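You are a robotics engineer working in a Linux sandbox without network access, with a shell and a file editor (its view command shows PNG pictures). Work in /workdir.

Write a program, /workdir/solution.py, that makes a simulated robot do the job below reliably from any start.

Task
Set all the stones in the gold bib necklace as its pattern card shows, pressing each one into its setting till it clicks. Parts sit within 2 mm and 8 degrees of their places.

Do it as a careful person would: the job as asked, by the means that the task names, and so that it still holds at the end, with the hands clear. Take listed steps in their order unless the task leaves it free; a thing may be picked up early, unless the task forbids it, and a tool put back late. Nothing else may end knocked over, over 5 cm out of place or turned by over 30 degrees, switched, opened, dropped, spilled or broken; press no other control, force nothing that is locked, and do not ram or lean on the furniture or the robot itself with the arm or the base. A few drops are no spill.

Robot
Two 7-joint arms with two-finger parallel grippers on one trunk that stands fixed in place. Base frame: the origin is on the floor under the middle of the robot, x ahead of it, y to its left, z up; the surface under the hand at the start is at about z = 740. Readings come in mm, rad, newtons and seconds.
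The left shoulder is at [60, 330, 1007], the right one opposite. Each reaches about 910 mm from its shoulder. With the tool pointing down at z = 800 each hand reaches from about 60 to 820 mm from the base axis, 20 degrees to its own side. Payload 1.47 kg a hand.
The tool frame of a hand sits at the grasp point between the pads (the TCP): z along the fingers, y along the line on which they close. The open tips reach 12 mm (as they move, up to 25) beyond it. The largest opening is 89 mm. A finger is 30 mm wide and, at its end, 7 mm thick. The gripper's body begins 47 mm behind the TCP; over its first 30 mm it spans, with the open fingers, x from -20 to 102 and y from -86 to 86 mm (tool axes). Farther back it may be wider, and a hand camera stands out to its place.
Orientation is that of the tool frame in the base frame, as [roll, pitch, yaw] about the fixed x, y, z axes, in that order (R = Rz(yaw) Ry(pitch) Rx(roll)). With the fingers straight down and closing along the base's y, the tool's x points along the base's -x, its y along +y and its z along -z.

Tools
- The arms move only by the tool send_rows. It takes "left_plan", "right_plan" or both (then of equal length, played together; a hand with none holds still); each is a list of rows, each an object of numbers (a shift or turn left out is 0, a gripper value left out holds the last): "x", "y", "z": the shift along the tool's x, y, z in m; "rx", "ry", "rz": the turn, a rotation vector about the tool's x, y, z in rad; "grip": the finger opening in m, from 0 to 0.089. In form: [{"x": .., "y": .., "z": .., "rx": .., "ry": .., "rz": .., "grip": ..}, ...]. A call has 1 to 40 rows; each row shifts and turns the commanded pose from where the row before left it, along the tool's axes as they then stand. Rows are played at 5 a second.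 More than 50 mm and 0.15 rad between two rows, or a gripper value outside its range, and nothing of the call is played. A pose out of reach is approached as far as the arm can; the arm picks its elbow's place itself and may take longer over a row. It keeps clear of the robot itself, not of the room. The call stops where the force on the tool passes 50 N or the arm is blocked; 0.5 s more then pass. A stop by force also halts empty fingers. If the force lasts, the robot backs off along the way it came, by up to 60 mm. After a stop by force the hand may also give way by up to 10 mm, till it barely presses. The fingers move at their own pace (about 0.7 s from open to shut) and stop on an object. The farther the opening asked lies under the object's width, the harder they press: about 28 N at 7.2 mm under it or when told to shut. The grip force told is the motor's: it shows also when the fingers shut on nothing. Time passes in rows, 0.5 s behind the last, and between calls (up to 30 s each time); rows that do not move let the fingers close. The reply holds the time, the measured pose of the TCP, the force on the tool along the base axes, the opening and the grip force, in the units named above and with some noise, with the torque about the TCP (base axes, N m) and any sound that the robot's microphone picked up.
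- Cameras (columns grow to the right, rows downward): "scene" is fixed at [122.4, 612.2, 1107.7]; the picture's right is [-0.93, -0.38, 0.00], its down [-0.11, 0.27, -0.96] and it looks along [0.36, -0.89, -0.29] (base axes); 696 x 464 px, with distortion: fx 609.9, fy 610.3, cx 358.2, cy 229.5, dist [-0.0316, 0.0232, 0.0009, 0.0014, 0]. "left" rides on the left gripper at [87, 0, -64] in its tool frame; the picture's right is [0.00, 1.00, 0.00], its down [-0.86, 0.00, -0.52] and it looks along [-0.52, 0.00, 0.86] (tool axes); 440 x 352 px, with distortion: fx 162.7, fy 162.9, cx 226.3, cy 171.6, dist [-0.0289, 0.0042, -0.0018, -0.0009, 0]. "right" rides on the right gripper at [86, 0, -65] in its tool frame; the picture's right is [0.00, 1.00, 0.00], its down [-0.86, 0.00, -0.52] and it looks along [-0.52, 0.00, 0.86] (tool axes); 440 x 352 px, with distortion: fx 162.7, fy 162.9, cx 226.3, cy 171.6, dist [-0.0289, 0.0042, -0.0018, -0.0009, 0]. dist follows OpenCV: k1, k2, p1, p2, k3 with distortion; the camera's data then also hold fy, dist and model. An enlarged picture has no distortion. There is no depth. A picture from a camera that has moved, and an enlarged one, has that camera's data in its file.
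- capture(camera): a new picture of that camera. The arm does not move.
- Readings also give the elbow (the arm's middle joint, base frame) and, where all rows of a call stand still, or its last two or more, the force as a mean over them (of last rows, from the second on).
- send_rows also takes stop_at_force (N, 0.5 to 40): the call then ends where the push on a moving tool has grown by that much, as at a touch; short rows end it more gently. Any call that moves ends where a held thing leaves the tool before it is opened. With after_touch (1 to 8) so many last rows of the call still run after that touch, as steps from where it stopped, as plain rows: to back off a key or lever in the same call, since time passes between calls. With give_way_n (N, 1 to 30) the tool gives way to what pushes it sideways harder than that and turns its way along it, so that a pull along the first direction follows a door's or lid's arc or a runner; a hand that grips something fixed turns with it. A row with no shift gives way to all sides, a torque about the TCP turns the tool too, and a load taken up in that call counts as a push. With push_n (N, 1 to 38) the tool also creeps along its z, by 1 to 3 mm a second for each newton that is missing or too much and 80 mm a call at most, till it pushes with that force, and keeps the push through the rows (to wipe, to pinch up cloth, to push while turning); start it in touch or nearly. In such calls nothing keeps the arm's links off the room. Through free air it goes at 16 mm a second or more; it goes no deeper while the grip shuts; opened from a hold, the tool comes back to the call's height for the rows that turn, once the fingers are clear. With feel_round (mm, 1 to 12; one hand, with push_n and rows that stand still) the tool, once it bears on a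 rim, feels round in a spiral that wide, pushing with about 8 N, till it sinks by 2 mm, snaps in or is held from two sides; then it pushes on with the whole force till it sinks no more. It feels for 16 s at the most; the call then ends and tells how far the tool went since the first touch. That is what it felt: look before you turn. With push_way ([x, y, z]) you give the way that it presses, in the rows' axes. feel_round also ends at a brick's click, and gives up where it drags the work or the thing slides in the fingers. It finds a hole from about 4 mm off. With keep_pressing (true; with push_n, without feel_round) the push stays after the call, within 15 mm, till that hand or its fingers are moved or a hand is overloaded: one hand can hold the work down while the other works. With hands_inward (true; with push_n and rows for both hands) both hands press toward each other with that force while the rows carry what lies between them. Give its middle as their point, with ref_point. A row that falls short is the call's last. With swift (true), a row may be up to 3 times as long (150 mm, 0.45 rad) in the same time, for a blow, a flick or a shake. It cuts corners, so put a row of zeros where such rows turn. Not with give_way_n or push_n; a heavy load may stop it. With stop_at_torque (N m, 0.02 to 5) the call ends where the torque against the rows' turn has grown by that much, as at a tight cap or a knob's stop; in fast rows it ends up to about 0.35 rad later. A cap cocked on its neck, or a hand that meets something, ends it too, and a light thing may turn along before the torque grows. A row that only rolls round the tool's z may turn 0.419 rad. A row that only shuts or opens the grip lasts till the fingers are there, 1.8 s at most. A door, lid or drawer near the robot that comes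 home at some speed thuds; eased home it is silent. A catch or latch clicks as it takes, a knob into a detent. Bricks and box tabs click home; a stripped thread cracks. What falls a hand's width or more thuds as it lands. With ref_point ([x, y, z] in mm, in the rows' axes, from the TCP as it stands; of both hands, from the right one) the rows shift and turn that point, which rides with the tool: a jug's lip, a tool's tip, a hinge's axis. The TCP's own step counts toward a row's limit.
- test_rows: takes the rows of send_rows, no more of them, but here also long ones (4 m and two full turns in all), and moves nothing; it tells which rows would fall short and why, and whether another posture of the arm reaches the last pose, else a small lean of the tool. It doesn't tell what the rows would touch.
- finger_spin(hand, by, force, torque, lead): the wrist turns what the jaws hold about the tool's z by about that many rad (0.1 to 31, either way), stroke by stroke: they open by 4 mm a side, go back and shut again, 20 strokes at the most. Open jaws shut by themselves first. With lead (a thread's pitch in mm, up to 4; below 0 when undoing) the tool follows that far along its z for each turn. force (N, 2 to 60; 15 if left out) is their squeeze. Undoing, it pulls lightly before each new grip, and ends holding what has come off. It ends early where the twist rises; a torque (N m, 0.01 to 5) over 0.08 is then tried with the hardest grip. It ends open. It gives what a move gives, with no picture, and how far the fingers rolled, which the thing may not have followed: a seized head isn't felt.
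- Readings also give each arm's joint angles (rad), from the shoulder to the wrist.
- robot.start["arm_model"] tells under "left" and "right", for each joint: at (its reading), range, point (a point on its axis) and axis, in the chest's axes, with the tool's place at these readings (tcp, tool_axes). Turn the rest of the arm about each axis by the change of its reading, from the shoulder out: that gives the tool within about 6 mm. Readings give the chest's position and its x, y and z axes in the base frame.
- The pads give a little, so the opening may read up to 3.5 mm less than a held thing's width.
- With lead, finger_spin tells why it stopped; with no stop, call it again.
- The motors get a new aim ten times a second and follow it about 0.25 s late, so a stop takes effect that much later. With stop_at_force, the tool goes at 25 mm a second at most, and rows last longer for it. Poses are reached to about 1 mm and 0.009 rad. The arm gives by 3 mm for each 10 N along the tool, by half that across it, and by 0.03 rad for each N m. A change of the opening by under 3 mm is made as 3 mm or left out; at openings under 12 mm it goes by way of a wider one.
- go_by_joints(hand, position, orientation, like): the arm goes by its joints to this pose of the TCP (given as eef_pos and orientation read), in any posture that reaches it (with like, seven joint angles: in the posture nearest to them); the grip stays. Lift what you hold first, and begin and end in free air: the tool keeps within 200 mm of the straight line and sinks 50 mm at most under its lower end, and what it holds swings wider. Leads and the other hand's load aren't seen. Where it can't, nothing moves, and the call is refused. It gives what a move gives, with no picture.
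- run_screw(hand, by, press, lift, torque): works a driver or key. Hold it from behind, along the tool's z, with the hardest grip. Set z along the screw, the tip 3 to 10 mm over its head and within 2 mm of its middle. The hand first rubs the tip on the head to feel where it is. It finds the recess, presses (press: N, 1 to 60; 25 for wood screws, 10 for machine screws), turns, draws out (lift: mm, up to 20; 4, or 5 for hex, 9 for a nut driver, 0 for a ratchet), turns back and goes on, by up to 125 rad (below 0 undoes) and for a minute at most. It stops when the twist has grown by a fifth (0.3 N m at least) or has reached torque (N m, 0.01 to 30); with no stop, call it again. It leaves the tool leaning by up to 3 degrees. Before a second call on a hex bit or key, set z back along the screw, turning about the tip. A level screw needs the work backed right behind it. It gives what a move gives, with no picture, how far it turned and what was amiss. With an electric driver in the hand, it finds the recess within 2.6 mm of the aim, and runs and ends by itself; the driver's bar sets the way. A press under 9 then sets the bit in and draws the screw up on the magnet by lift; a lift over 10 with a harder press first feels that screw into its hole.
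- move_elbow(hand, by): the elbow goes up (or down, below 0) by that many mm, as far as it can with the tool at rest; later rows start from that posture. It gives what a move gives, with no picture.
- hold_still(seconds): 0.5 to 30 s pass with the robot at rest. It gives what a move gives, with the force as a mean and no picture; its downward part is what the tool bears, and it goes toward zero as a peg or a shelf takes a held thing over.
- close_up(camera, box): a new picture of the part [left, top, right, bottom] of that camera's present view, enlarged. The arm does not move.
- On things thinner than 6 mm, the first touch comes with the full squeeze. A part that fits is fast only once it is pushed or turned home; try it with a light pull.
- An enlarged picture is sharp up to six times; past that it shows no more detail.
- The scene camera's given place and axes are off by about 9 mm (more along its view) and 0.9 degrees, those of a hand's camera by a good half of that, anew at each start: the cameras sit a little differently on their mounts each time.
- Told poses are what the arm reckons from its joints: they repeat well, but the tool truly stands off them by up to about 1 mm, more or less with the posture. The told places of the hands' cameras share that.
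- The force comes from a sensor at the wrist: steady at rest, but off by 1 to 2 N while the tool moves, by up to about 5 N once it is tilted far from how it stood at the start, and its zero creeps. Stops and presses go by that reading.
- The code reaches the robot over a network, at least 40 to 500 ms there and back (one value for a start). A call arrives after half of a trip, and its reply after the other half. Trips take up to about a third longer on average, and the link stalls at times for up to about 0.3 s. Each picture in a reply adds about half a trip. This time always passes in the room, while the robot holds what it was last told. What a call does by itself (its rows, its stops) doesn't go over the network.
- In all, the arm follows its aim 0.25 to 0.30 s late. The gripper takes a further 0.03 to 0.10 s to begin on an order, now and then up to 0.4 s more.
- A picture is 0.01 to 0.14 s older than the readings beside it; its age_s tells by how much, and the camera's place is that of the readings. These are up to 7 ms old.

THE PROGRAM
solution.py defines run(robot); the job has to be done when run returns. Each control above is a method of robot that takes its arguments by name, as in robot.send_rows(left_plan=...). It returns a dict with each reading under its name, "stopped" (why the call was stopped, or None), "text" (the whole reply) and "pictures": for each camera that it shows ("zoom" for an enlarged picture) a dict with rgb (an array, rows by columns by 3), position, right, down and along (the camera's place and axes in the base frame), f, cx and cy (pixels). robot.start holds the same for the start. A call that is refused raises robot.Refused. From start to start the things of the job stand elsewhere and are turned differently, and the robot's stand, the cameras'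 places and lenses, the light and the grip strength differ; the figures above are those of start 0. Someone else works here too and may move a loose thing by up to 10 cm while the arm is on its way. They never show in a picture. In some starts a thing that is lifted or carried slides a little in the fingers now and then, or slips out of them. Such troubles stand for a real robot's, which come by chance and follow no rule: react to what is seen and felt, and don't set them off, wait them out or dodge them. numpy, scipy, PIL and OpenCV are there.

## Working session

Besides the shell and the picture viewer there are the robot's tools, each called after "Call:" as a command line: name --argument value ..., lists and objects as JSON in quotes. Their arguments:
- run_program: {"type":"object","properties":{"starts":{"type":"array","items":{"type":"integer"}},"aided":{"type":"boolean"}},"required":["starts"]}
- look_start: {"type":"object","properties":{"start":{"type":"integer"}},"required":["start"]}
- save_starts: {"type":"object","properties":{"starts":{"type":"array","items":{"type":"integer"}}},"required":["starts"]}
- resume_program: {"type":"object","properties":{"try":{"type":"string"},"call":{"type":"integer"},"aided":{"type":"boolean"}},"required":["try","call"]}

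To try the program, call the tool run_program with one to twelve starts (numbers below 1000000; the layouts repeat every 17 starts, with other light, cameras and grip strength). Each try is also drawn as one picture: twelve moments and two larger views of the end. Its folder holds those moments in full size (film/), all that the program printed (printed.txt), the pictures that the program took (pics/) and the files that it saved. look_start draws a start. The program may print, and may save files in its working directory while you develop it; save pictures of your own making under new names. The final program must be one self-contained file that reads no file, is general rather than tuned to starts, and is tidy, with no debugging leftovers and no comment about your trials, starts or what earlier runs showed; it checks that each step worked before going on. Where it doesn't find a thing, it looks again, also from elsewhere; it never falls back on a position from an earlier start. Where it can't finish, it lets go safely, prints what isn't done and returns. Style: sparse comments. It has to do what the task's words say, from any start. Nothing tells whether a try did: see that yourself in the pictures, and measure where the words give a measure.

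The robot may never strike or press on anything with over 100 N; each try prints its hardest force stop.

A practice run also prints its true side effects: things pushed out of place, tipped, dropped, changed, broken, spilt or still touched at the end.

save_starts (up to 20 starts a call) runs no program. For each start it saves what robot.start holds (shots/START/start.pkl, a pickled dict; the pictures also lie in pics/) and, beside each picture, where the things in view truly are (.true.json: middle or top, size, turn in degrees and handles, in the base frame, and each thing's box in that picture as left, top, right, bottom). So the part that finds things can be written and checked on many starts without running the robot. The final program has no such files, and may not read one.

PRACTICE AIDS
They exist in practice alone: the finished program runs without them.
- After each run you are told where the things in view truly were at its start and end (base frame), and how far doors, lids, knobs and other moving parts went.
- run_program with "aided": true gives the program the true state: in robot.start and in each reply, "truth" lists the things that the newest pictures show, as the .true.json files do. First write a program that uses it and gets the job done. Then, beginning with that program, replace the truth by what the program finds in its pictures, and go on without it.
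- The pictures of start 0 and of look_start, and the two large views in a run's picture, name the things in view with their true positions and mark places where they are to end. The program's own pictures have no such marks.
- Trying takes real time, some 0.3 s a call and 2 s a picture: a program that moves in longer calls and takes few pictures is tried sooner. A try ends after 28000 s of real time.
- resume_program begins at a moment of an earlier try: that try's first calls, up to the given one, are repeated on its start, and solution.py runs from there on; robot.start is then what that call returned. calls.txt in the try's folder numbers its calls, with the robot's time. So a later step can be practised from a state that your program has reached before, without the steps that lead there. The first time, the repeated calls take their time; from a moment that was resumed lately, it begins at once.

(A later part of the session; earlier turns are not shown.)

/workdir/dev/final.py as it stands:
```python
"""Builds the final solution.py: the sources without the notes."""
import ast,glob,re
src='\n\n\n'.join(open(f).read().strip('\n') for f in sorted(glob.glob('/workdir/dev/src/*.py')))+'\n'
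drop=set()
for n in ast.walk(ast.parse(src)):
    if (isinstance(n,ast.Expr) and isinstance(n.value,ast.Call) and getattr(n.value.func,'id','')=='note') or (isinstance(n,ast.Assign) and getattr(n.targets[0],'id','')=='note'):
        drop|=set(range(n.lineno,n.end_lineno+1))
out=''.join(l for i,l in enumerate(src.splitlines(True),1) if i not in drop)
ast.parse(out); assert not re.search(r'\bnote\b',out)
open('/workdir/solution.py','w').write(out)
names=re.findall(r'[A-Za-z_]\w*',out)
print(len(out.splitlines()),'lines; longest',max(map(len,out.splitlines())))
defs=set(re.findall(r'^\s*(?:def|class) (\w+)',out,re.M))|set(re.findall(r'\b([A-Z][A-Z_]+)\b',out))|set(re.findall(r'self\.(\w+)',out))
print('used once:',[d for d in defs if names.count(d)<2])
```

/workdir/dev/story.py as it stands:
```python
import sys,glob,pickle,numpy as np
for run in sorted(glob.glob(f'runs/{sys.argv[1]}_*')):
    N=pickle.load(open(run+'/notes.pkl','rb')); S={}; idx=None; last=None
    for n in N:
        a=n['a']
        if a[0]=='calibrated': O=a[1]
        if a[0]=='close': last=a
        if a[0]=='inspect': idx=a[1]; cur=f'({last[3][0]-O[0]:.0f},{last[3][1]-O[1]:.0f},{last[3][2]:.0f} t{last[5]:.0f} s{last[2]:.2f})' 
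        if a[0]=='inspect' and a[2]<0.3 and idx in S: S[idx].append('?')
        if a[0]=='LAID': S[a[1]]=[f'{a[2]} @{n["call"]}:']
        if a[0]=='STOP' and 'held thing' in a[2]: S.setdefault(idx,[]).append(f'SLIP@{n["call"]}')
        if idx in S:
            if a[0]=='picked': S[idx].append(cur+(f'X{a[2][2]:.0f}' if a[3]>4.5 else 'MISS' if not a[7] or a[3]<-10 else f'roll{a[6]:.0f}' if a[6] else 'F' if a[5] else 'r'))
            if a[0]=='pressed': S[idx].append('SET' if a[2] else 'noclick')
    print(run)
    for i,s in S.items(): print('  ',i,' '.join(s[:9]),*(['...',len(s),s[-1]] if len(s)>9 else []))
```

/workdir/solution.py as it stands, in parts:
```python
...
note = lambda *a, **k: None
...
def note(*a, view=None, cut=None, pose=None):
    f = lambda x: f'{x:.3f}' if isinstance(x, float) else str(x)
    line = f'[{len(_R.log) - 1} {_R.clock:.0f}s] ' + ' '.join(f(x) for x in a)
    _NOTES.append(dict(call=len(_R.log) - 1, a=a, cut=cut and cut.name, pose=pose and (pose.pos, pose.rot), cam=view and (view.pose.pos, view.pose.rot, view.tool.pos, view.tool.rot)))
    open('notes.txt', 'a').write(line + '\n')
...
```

Call:
run_program --starts '[223,216,202,109,106,101]'

```text
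start 223: the program ran to its end; ended at 1196 s after 733 calls; force stops 0; side effects: none; picture: runs/024_start223/film.png
truly, at the start (base frame, mm): teardrop stone middle [614.0, -344.0, 750.0], turned -87.0 degrees; square stone middle [633.0, -15.0, 750.0], turned -90.0 degrees; hexagon stone middle [566.0, -396.0, 750.0], turned -87.0 degrees; oval stone middle [534.0, 36.0, 750.0], turned -90.0 degrees; oval stone middle [666.0, -392.0, 750.0], turned -87.0 degrees; round stone middle [583.0, -15.0, 750.0], turned -90.0 degrees; round stone middle [714.0, -340.0, 750.0], turned -87.0 degrees; round stone middle [564.0, -346.0, 750.0], turned -87.0 degrees; round stone middle [684.0, 35.0, 750.0], turned -90.0 degrees; square stone middle [634.0, 35.0, 750.0], turned -90.0 degrees; square stone middle [616.0, -394.0, 750.0], turned -87.0 degrees; round stone middle [664.0, -342.0, 750.0], turned -87.0 degrees; round stone middle [533.0, -14.0, 750.0], turned -90.0 degrees; winding handle middle [554.0, 135.0, 778.0], turned -90.0 degrees; yarn peg middle [602.0, 135.0, 801.0], turned -90.0 degrees; yarn peg middle [650.0, 135.0, 801.0], turned -90.0 degrees
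truly, at the end (base frame, mm): teardrop stone middle [565.0, -177.0, 769.0], turned -91.0 degrees; square stone middle [604.0, -177.0, 769.0], turned -90.0 degrees; hexagon stone middle [638.0, -177.0, 769.0], turned -90.0 degrees; oval stone middle [610.0, -215.0, 769.0], turned -91.0 degrees; oval stone middle [611.0, -139.0, 769.0], turned -90.0 degrees; round stone middle [644.0, -209.0, 769.0], turned -91.0 degrees; round stone middle [645.0, -145.0, 769.0], turned -90.0 degrees; round stone middle [629.0, -106.0, 769.0], turned -89.0 degrees; round stone middle [628.0, -249.0, 769.0], turned -68.0 degrees; square stone middle [663.0, -119.0, 769.0], turned -91.0 degrees; square stone middle [663.0, -237.0, 769.0], turned 180.0 degrees; round stone middle [690.0, -254.0, 769.0], turned -180.0 degrees; round stone middle [691.0, -101.0, 769.0], turned -112.0 degrees; bib necklace middle [666.0, -178.0, 763.0], turned -90.0 degrees; stone tray middle [610.0, 11.0, 744.0], turned -90.0 degrees; stone tray middle [641.0, -368.0, 744.0], turned -87.0 degrees
All stones are set.
calls 734 clock 1195.6 elbow y -331.9 -137.0 cpu 161

start 216: the program ran to its end; ended at 1190 s after 708 calls; force stops 1, the hardest at 50 N; side effects: none; picture: runs/024_start216/film.png
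truly, at the start (base frame, mm): teardrop stone middle [595.0, -341.0, 750.0], turned -98.0 degrees; square stone middle [666.0, -9.0, 750.0], turned -96.0 degrees; hexagon stone middle [539.0, -383.0, 750.0], turned -98.0 degrees; oval stone middle [571.0, 51.0, 750.0], turned -96.0 degrees; oval stone middle [638.0, -397.0, 750.0], turned -98.0 degrees; round stone middle [616.0, -4.0, 750.0], turned -96.0 degrees; round stone middle [694.0, -354.0, 750.0], turned -98.0 degrees; round stone middle [546.0, -334.0, 750.0], turned -98.0 degrees; round stone middle [720.0, 36.0, 750.0], turned -96.0 degrees; square stone middle [671.0, 41.0, 750.0], turned -96.0 degrees; square stone middle [589.0, -390.0, 750.0], turned -98.0 degrees; round stone middle [645.0, -347.0, 750.0], turned -98.0 degrees; round stone middle [566.0, 1.0, 750.0], turned -96.0 degrees; stone tray middle [617.0, -369.0, 744.0], turned -98.0 degrees; winding handle middle [554.0, 135.0, 778.0], turned -90.0 degrees; yarn peg middle [602.0, 135.0, 801.0], turned -90.0 degrees
truly, at the end (base frame, mm): teardrop stone middle [563.0, -171.0, 769.0], turned -92.0 degrees; square stone middle [602.0, -172.0, 769.0], turned -91.0 degrees; hexagon stone middle [636.0, -173.0, 769.0], turned -91.0 degrees; oval stone middle [607.0, -210.0, 769.0], turned -91.0 degrees; oval stone middle [609.0, -134.0, 769.0], turned -90.0 degrees; round stone middle [643.0, -141.0, 769.0], turned -91.0 degrees; round stone middle [642.0, -205.0, 769.0], turned -94.0 degrees; round stone middle [625.0, -244.0, 769.0], turned -92.0 degrees; round stone middle [628.0, -101.0, 769.0], turned -92.0 degrees; square stone middle [662.0, -114.0, 769.0], turned -89.0 degrees; square stone middle [659.0, -232.0, 769.0],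 turned -91.0 degrees; round stone middle [687.0, -250.0, 769.0], turned -70.0 degrees; round stone middle [690.0, -97.0, 769.0], turned 179.0 degrees; bib necklace middle [664.0, -173.0, 763.0], turned -91.0 degrees; stone tray middle [644.0, 19.0, 744.0], turned -96.0 degrees; stone tray middle [617.0, -369.0, 744.0], turned -98.0 degrees
All stones are set.
calls 709 clock 1190.2 elbow y -336.2 -152.0 cpu 203

start 202: the program ran to its end; ended at 899 s after 605 calls; force stops 0; side effects: none; picture: runs/024_start202/film.png
truly, at the start (base frame, mm): teardrop stone middle [351.0, -348.0, 750.0], turned -96.0 degrees; square stone middle [439.0, -5.0, 750.0], turned -91.0 degrees; hexagon stone middle [296.0, -392.0, 750.0], turned -96.0 degrees; oval stone middle [340.0, 48.0, 750.0], turned -91.0 degrees; oval stone middle [396.0, -402.0, 750.0], turned -96.0 degrees; round stone middle [389.0, -4.0, 750.0], turned -91.0 degrees; round stone middle [451.0, -358.0, 750.0], turned -96.0 degrees; round stone middle [301.0, -342.0, 750.0], turned -96.0 degrees; round stone middle [490.0, 44.0, 750.0], turned -91.0 degrees; square stone middle [440.0, 45.0, 750.0], turned -91.0 degrees; square stone middle [346.0, -397.0, 750.0], turned -96.0 degrees; round stone middle [401.0, -353.0, 750.0], turned -96.0 degrees; round stone middle [339.0, -2.0, 750.0], turned -91.0 degrees; yarn peg middle [450.0, 135.0, 801.0], turned -90.0 degrees; yarn peg middle [498.0, 135.0, 801.0], turned -90.0 degrees; yarn peg middle [402.0, 135.0, 801.0], turned -90.0 degrees
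truly, at the end (base frame, mm): teardrop stone middle [366.0, -169.0, 769.0], turned -93.0 degrees; square stone middle [405.0, -171.0, 769.0], turned -93.0 degrees; hexagon stone middle [439.0, -173.0, 769.0], turned -93.0 degrees; oval stone middle [413.0, -134.0, 769.0], turned -93.0 degrees; oval stone middle [410.0, -209.0, 769.0], turned -93.0 degrees; round stone middle [444.0, -205.0, 769.0], turned -94.0 degrees; round stone middle [447.0, -141.0, 769.0], turned -88.0 degrees; round stone middle [426.0, -244.0, 769.0], turned -93.0 degrees; round stone middle [433.0, -101.0, 769.0], turned -92.0 degrees; square stone middle [461.0, -233.0, 769.0], turned -93.0 degrees; square stone middle [467.0, -115.0, 769.0], turned -92.0 degrees; round stone middle [488.0, -252.0, 769.0], turned 65.0 degrees; round stone middle [495.0, -99.0, 769.0], turned -93.0 degrees; bib necklace middle [467.0, -174.0, 763.0], turned -93.0 degrees; stone tray middle [415.0, 21.0, 744.0], turned -91.0 degrees; stone tray middle [374.0, -375.0, 744.0], turned -96.0 degrees
All stones are set.
calls 606 clock 898.6 elbow y -338.1 -178.0 cpu 111

start 109: the program ran to its end; ended at 1118 s after 701 calls; force stops 0; side effects: none; picture: runs/024_start109/film.png
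truly, at the start (base frame, mm): teardrop stone middle [571.0, -442.0, 750.0], turned -88.0 degrees; square stone middle [627.0, -106.0, 750.0], turned -92.0 degrees; hexagon stone middle [523.0, -494.0, 750.0], turned -88.0 degrees; oval stone middle [529.0, -52.0, 750.0], turned -92.0 degrees; oval stone middle [623.0, -491.0, 750.0], turned -88.0 degrees; round stone middle [577.0, -104.0, 750.0], turned -92.0 degrees; round stone middle [671.0, -439.0, 750.0], turned -88.0 degrees; round stone middle [521.0, -444.0, 750.0], turned -88.0 degrees; round stone middle [679.0, -58.0, 750.0], turned -92.0 degrees; square stone middle [629.0, -56.0, 750.0], turned -92.0 degrees; square stone middle [573.0, -492.0, 750.0], turned -88.0 degrees; round stone middle [621.0, -441.0, 750.0], turned -88.0 degrees; round stone middle [527.0, -102.0, 750.0], turned -92.0 degrees; winding handle middle [554.0, 35.0, 778.0], turned -90.0 degrees; yarn peg middle [602.0, 35.0, 801.0], turned -90.0 degrees; yarn peg middle [650.0, 35.0, 801.0], turned -90.0 degrees
truly, at the end (base frame, mm): teardrop stone middle [568.0, -271.0, 769.0], turned -92.0 degrees; square stone middle [607.0, -272.0, 769.0], turned -91.0 degrees; hexagon stone middle [641.0, -273.0, 769.0], turned -91.0 degrees; oval stone middle [612.0, -310.0, 769.0], turned -92.0 degrees; oval stone middle [614.0, -234.0, 769.0], turned -91.0 degrees; round stone middle [646.0, -305.0, 769.0], turned -91.0 degrees; round stone middle [648.0, -241.0, 769.0], turned -91.0 degrees; round stone middle [629.0, -344.0, 769.0], turned -2.0 degrees; round stone middle [633.0, -201.0, 769.0], turned -90.0 degrees; square stone middle [664.0, -332.0, 769.0], turned -92.0 degrees; square stone middle [667.0, -214.0, 769.0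], turned -90.0 degrees; round stone middle [695.0, -198.0, 769.0], turned -91.0 degrees; round stone middle [691.0, -351.0, 769.0], turned -114.0 degrees; bib necklace middle [669.0, -273.0, 763.0], turned -91.0 degrees; stone tray middle [605.0, -80.0, 744.0], turned -92.0 degrees; stone tray middle [599.0, -467.0, 744.0], turned -88.0 degrees
All stones are set.
calls 702 clock 1117.7 elbow y -381.0 -148.0 cpu 226

start 106: the program ran to its end; ended at 1556 s after 849 calls; force stops 0; side effects: none; picture: runs/024_start106/film.png
truly, at the start (base frame, mm): teardrop stone middle [588.0, -335.0, 750.0], turned -90.0 degrees; square stone middle [641.0, -8.0, 750.0], turned -84.0 degrees; hexagon stone middle [538.0, -384.0, 750.0], turned -90.0 degrees; oval stone middle [537.0, 31.0, 750.0], turned -84.0 degrees; oval stone middle [638.0, -385.0, 750.0], turned -90.0 degrees; round stone middle [591.0, -13.0, 750.0], turned -84.0 degrees; round stone middle [688.0, -335.0, 750.0], turned -90.0 degrees; round stone middle [538.0, -334.0, 750.0], turned -90.0 degrees; round stone middle [686.0, 46.0, 750.0], turned -84.0 degrees; square stone middle [636.0, 41.0, 750.0], turned -84.0 degrees; square stone middle [588.0, -385.0, 750.0], turned -90.0 degrees; round stone middle [638.0, -335.0, 750.0], turned -90.0 degrees; round stone middle [542.0, -18.0, 750.0], turned -84.0 degrees; stone tray middle [613.0, -360.0, 744.0], turned -90.0 degrees; winding handle middle [554.0, 135.0, 778.0], turned -90.0 degrees; yarn peg middle [602.0, 135.0, 801.0], turned -90.0 degrees
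truly, at the end (base frame, mm): teardrop stone middle [563.0, -172.0, 769.0], turned -91.0 degrees; square stone middle [602.0, -173.0, 769.0], turned -91.0 degrees; hexagon stone middle [636.0, -173.0, 769.0], turned -91.0 degrees; oval stone middle [608.0, -211.0, 769.0], turned -91.0 degrees; oval stone middle [609.0, -135.0, 769.0], turned -90.0 degrees; round stone middle [642.0, -206.0, 769.0], turned -92.0 degrees; round stone middle [643.0, -142.0, 769.0], turned -91.0 degrees; round stone middle [627.0, -102.0, 769.0], turned -91.0 degrees; round stone middle [625.0, -245.0, 769.0], turned -92.0 degrees; square stone middle [662.0, -115.0, 769.0], turned -91.0 degrees; square stone middle [660.0, -233.0, 769.0], turned -91.0 degrees; round stone middle [689.0, -98.0, 769.0], turned -90.0 degrees; round stone middle [687.0, -251.0, 769.0], turned 156.0 degrees; bib necklace middle [664.0, -174.0, 763.0], turned -91.0 degrees; stone tray middle [615.0, 15.0, 744.0], turned -84.0 degrees; stone tray middle [614.0, -360.0, 744.0], turned -90.0 degrees
All stones are set.
calls 850 clock 1555.7 elbow y -334.1 -159.9 cpu 292

start 101: the program ran to its end; ended at 1041 s after 618 calls; force stops 1, the hardest at 50 N; side effects: none; picture: runs/024_start101/film.png
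truly, at the start (base frame, mm): teardrop stone middle [587.0, -432.0, 750.0], turned -90.0 degrees; square stone middle [711.0, -44.0, 750.0], turned -92.0 degrees; hexagon stone middle [536.0, -482.0, 750.0], turned -90.0 degrees; oval stone middle [613.0, 10.0, 750.0], turned -92.0 degrees; oval stone middle [636.0, -482.0, 750.0], turned -90.0 degrees; round stone middle [661.0, -42.0, 750.0], turned -92.0 degrees; round stone middle [687.0, -432.0, 750.0], turned -90.0 degrees; round stone middle [537.0, -432.0, 750.0], turned -90.0 degrees; round stone middle [763.0, 5.0, 750.0], turned -92.0 degrees; square stone middle [713.0, 6.0, 750.0], turned -92.0 degrees; square stone middle [586.0, -482.0, 750.0], turned -90.0 degrees; round stone middle [637.0, -432.0, 750.0], turned -90.0 degrees; round stone middle [611.0, -40.0, 750.0], turned -92.0 degrees; winding handle middle [604.0, 85.0, 778.0], turned -90.0 degrees; yarn peg middle [652.0, 85.0, 801.0], turned -90.0 degrees; top knob middle [565.0, 270.0, 750.0], turned -90.0 degrees
truly, at the end (base frame, mm): teardrop stone middle [615.0, -232.0, 769.0], turned -87.0 degrees; square stone middle [654.0, -230.0, 769.0], turned -87.0 degrees; hexagon stone middle [688.0, -228.0, 769.0], turned -86.0 degrees; oval stone middle [663.0, -267.0, 769.0], turned -87.0 degrees; oval stone middle [659.0, -192.0, 769.0], turned -86.0 degrees; round stone middle [697.0, -260.0, 769.0], turned -86.0 degrees; round stone middle [693.0, -196.0, 769.0], turned -86.0 degrees; round stone middle [675.0, -157.0, 769.0], turned -109.0 degrees; round stone middle [683.0, -300.0, 769.0], turned -86.0 degrees; square stone middle [717.0, -286.0, 769.0], turned -90.0 degrees; square stone middle [710.0, -168.0, 769.0], turned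 -87.0 degrees; round stone middle [736.0, -149.0, 769.0], turned -86.0 degrees; round stone middle [745.0, -302.0, 769.0], turned -110.0 degrees; bib necklace middle [717.0, -227.0, 763.0], turned -87.0 degrees; stone tray middle [689.0, -17.0, 744.0], turned -92.0 degrees; stone tray middle [613.0, -457.0, 744.0], turned -90.0 degrees
All stones are set.
calls 619 clock 1040.7 elbow y -407.0 -145.0 cpu 125
```

```bash
cd /workdir; python3 dev/story.py 024; grep -h "empty" runs/024_*/notes.txt | head -30; grep -h "gauge" runs/024_*/notes.txt; grep -B6 -A4 "STOP.*force on" runs/024_start216/notes.txt runs/024_start101/notes.txt | cut -c1-260 | head -60; grep -h STOP runs/024_*/notes.txt | cut -d' ' -f3-9 | sort | uniq -c
```

```text
runs/024_start101
   9 small round @352: (-98,-26,763 t0 s0.33)MISS (-99,-19,763 t0 s0.45)r (-32,3,760 t0 s0.51)F SET
   10 small round @434: (-91,45,763 t0 s0.50)r (-31,-1,760 t0 s0.50)F SET
   11 small round @498: (-133,-208,744 t0 s0.52)r (-31,0,760 t0 s0.47)F SET
   12 small round @555: (-135,-28,763 t0 s0.50)r (-30,-1,760 t0 s0.52)F SET
runs/024_start106
   9 small round @344: (-183,-159,744 t0 s0.45)r (-28,1,760 t0 s0.49)F SET
   10 small round @395: (-78,54,763 t0 s0.47)r (-44,12,760 t0 s0.51)r (-29,-1,760 t0 s0.47)F SET
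   11 small round @471: (-75,-56,763 t0 s0.34)MISS (-75,-62,763 t0 s0.44)r ? ? (-66,-49,769 t177 s0.49)MISS (-82,-159,744 t0 s0.50)r (-30,3,760 t0 s0.49)F SET
   12 small round @665: ? (-107,-17,767 t0 s0.41)r (-30,1,761 t179 s0.69)roll88 (-27,22,761 t179 s0.61)roll88 ? (-38,36,760 t124 s0.45)roll50 (-31,3,761 t90 s0.53)roll50 (-33,-6,760 t0 s0.47)F ... 10 SET
runs/024_start109
   9 small round @350: (-96,20,763 t0 s0.42)MISS (-88,21,763 t0 s0.45)r (-30,-1,760 t0 s0.42)F SET
   10 small round @424: (-86,50,763 t0 s0.48)MISS ? (-70,56,763 t0 s0.48)MISS ? (-71,67,763 t0 s0.39)r (-29,-1,760 t0 s0.44)F SET
   11 small round @543: (-98,-167,744 t0 s0.52)r (-29,-0,760 t0 s0.46)F SET
   12 small round @648: (-99,-17,763 t0 s0.34)r (-29,0,760 t0 s0.43)F SET
runs/024_start202
   9 small round @340: (-30,220,744 t0 s0.47)r (-30,-1,760 t0 s0.45)F SET
   10 small round @403: (-77,61,763 t0 s0.45)r (-28,-2,760 t0 s0.47)F SET
   11 small round @466: (-84,-49,763 t0 s0.36)r (-28,1,760 t0 s0.46)F SET
   12 small round @527: (-55,39,763 t123 s0.51)roll50 (-29,1,760 t91 s0.49)roll50 (-30,-7,760 t0 s0.45)F SET
runs/024_start216
   9 small round @367: (-103,-14,763 t0 s0.46)r (-33,0,760 t0 s0.48)F SET
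   10 small round @424: (-75,60,763 t0 s0.47)MISS (-73,61,763 t0 s0.33)r ? (-41,12,760 t0 s0.47)F (-28,1,760 t0 s0.46)F SET
   11 small round @512: (-82,-55,763 t0 s0.41)r ? (-1,-47,760 t93 s0.61)r (-31,0,760 t90 s0.49)roll50 (-30,-6,760 t0 s0.43)F SET
   12 small round @620: (-136,-10,763 t0 s0.32)r ? (-23,-37,760 t0 s0.53)F SET
runs/024_start223
   6 SLIP@264 (-75,-49,763 t152 s0.61)r (-34,-1,760 t179 s0.82)roll88 (-30,8,760 t91 s0.62)roll50 (-32,-5,760 t0 s0.56)F SET
   9 small round @413: (-96,19,763 t0 s0.48)r (-30,0,760 t0 s0.50)F SET
   10 small round @467: (-94,46,763 t0 s0.40)MISS (-95,45,763 t0 s0.50)MISS (-84,52,763 t0 s0.54)r ? (-53,20,760 t0 s0.49)X3 (-53,21,760 t0 s0.51)r (-32,-2,760 t0 s0.50)F SET
   11 small round @583: (-112,-62,763 t0 s0.38)r (-34,-3,760 t0 s0.46)F SET
   12 small round @648: (-100,-26,763 t0 s0.48)r SLIP@672 (-9,44,760 t90 s0.54)roll50 (-33,-8,760 t0 s0.51)F SET
[591 1053s] empty 11 0.583
[9 22s] gauge -0.500 [-0.2 -0.1  0.5]
[7 20s] gauge 0.300 [0.3 0.1 0.8]
[8 19s] gauge -1.500 [0.2 0.1 0.6]
[7 19s] gauge -0.500 [ 0.1  0.1 -0.1]
[7 20s] gauge 0.900 [-0.2 -0.2  0.5]
[7 19s] gauge -2.700 [-0.3 -0.3  0.5]
runs/024_start216/notes.txt-[421 716s] picked [ 26.4 -10. ] [0.36 0.32 0.18] 0.007 [ 8.    0.11 27.73] False 0.000 True 0.000 3.984
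runs/024_start216/notes.txt-[424 725s] LAID 10 small round -75 54 False [ 643.6 -119.2  799.4]
runs/024_start216/notes.txt-[433 731s] close small round 0.486 [ 644.37 -116.02  763.  ] [-0.09 -0.15  0.  ] 0.000
runs/024_start216/notes.txt-[433 731s] survey 5 {10: ([644.0, -116.0, 763.0], 0.49)}
runs/024_start216/notes.txt-[435 738s] close small round 0.467 [ 644.52 -115.44  763.  ] [ 0.15  0.58 -0.  ] 0.000
runs/024_start216/notes.txt-[435 738s] inspect 10 0.467 0.040
runs/024_start216/notes.txt:[438 742s] STOP send_rows stopped in row 1 (right hand): the force on the tool passed its limit at 50 N (the readings are from after the stop); the commanded pose is now the measured one
runs/024_start216/notes.txt-[438 742s] picked [-25.84  25.  ] [ 0.77 -0.1   2.78] -7.693 [-13.59   0.38  35.37] False 0.000 False 4.722 -2.480
runs/024_start216/notes.txt-[442 748s] track [ 2.29 -1.1   0.  ] -0.008 328
runs/024_start216/notes.txt-[444 752s] close small round 0.331 [ 646.89 -113.76  763.  ] [ 2.37  1.69 -0.  ] 0.000
runs/024_start216/notes.txt-[444 752s] inspect 10 0.331 0.414
--
runs/024_start101/notes.txt-[352 602s] LAID 9 small round -98 -21 False [ 671.8 -251.2  797.8]
runs/024_start101/notes.txt-[363 608s] survey 8 {9: ([765.0, 7.0, 744.0], 0.41)}
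runs/024_start101/notes.txt-[370 615s] close small round 0.470 [ 672.84 -251.05  763.  ] [-0.01 -0.03  0.  ] 0.000
runs/024_start101/notes.txt-[370 615s] survey 5 {9: ([673.0, -251.0, 763.0], 0.47)}
runs/024_start101/notes.txt-[372 622s] close small round 0.327 [ 672.85 -250.72  763.  ] [ 0.01  0.33 -0.  ] 0.000
runs/024_start101/notes.txt-[372 622s] inspect 9 0.327 0.347
runs/024_start101/notes.txt:[375 630s] STOP send_rows stopped in row 1 (right hand): the force on the tool passed its limit at 50 N (the readings are from after the stop); the commanded pose is now the measured one
runs/024_start101/notes.txt-[375 630s] picked [-78.8 -20. ] [1.47 0.03 2.68] -15.693 [15.99  1.57 34.19] False 0.000 False 4.993 -0.477
runs/024_start101/notes.txt-[379 636s] track [-0.35 -0.23  0.  ] -0.002 324
runs/024_start101/notes.txt-[380 638s] swivel [-0.02 -0.    0.03 -0.   -0.01  0.    0.01] [-0.08 -0.22 -0.25] [233.0, -268.9, 1240.8]
runs/024_start101/notes.txt-[381 639s] swivel [-0.04 -0.02  0.05 -0.   -0.03 -0.    0.01] [-0.28  0.28 -0.05] [227.9, -227.1, 1230.0]
      2 STOP send_rows stopped in row 1 (right
      2 STOP send_rows stopped in row 5 (right
```

```bash
cd /workdir; python3 dev/final.py && python3 -m pyflakes solution.py; cp solution.py dev/final_c.py; rm -rf dev/src_v23; cp -r dev/src dev/src_v23; grep -c "_awkward\|note(\|pickle\|open(" solution.py; grep -n "#" solution.py | cut -c1-170
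```

```text
1472 lines; longest 119
used once: ['__matmul__', 'BORDER_REPLICATE', 'MOTION_HOMOGRAPHY', 'MORPH_ELLIPSE', 'INTER_AREA', '__call__', 'WARP_INVERSE_MAP', 'TM_CCORR', 'TM_CCOEFF_NORMED', 'ZXY']
0
57:# ---------------------------------------------------------------- the parts
58:# The bib's frame: origin in the middle of the neck opening, x away from the pendant, z on the plate.
156:# Cut, distance from the neck's middle and bearing. Those that the jaws can hold in fewest ways come first.
199:# ---------------------------------------------------------------- the arm
200:# An aim is [x, y, z, heading, lean] of the right hand.
337:        if abs(aims[0][3] - start[3]) > 0.14:  # so fast a roll needs a row to itself
379:            count = max(1, self.linkage.outlook(self.joints, rows)[0])  # the swing may not have come about
396:# ---------------------------------------------------------------- the hand camera
506:# ---------------------------------------------------------------- finding the bib
520:EDGE_GLOW = 0.28  # pixels by which a bright edge seems to stand out
605:# ---------------------------------------------------------------- reading the card
662:# ---------------------------------------------------------------- seeing stones
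789:# ---------------------------------------------------------------- choosing grasps
795:USUAL_OFFSET = 8.  # a leaning hand takes a stone toward the fingers' lower corner
851:    slack: float  # how much higher than aimed the jaws would still hold
852:    roll: float  # by leaning this much more, the hand turns the stone's crown upward
853:    final: bool  # the stone can go to its seat without being put down
854:    lift: float = 0.  # how far the aim was raised to clear what lies round the stone
972:    rim = nearby(room.round_board(behind + 2, TRAY_RIM))  # beside the board, a tray may stand close behind the stone
993:# ---------------------------------------------------------------- the job
1050:    # -- getting to know the bench
1123:    # -- finding the stones
1139:        for index in self.todo:  # an empty setting can look like a stone
1226:    # -- handling a stone
1301:        elif stone.tumbled:  # it is laid crosswise, since only a hand turned sideways has the room to roll it
1466:    except Exception as trouble:  # whatever went wrong, the hand has to let go and come clear
python3.13: No module named pyflakes
```

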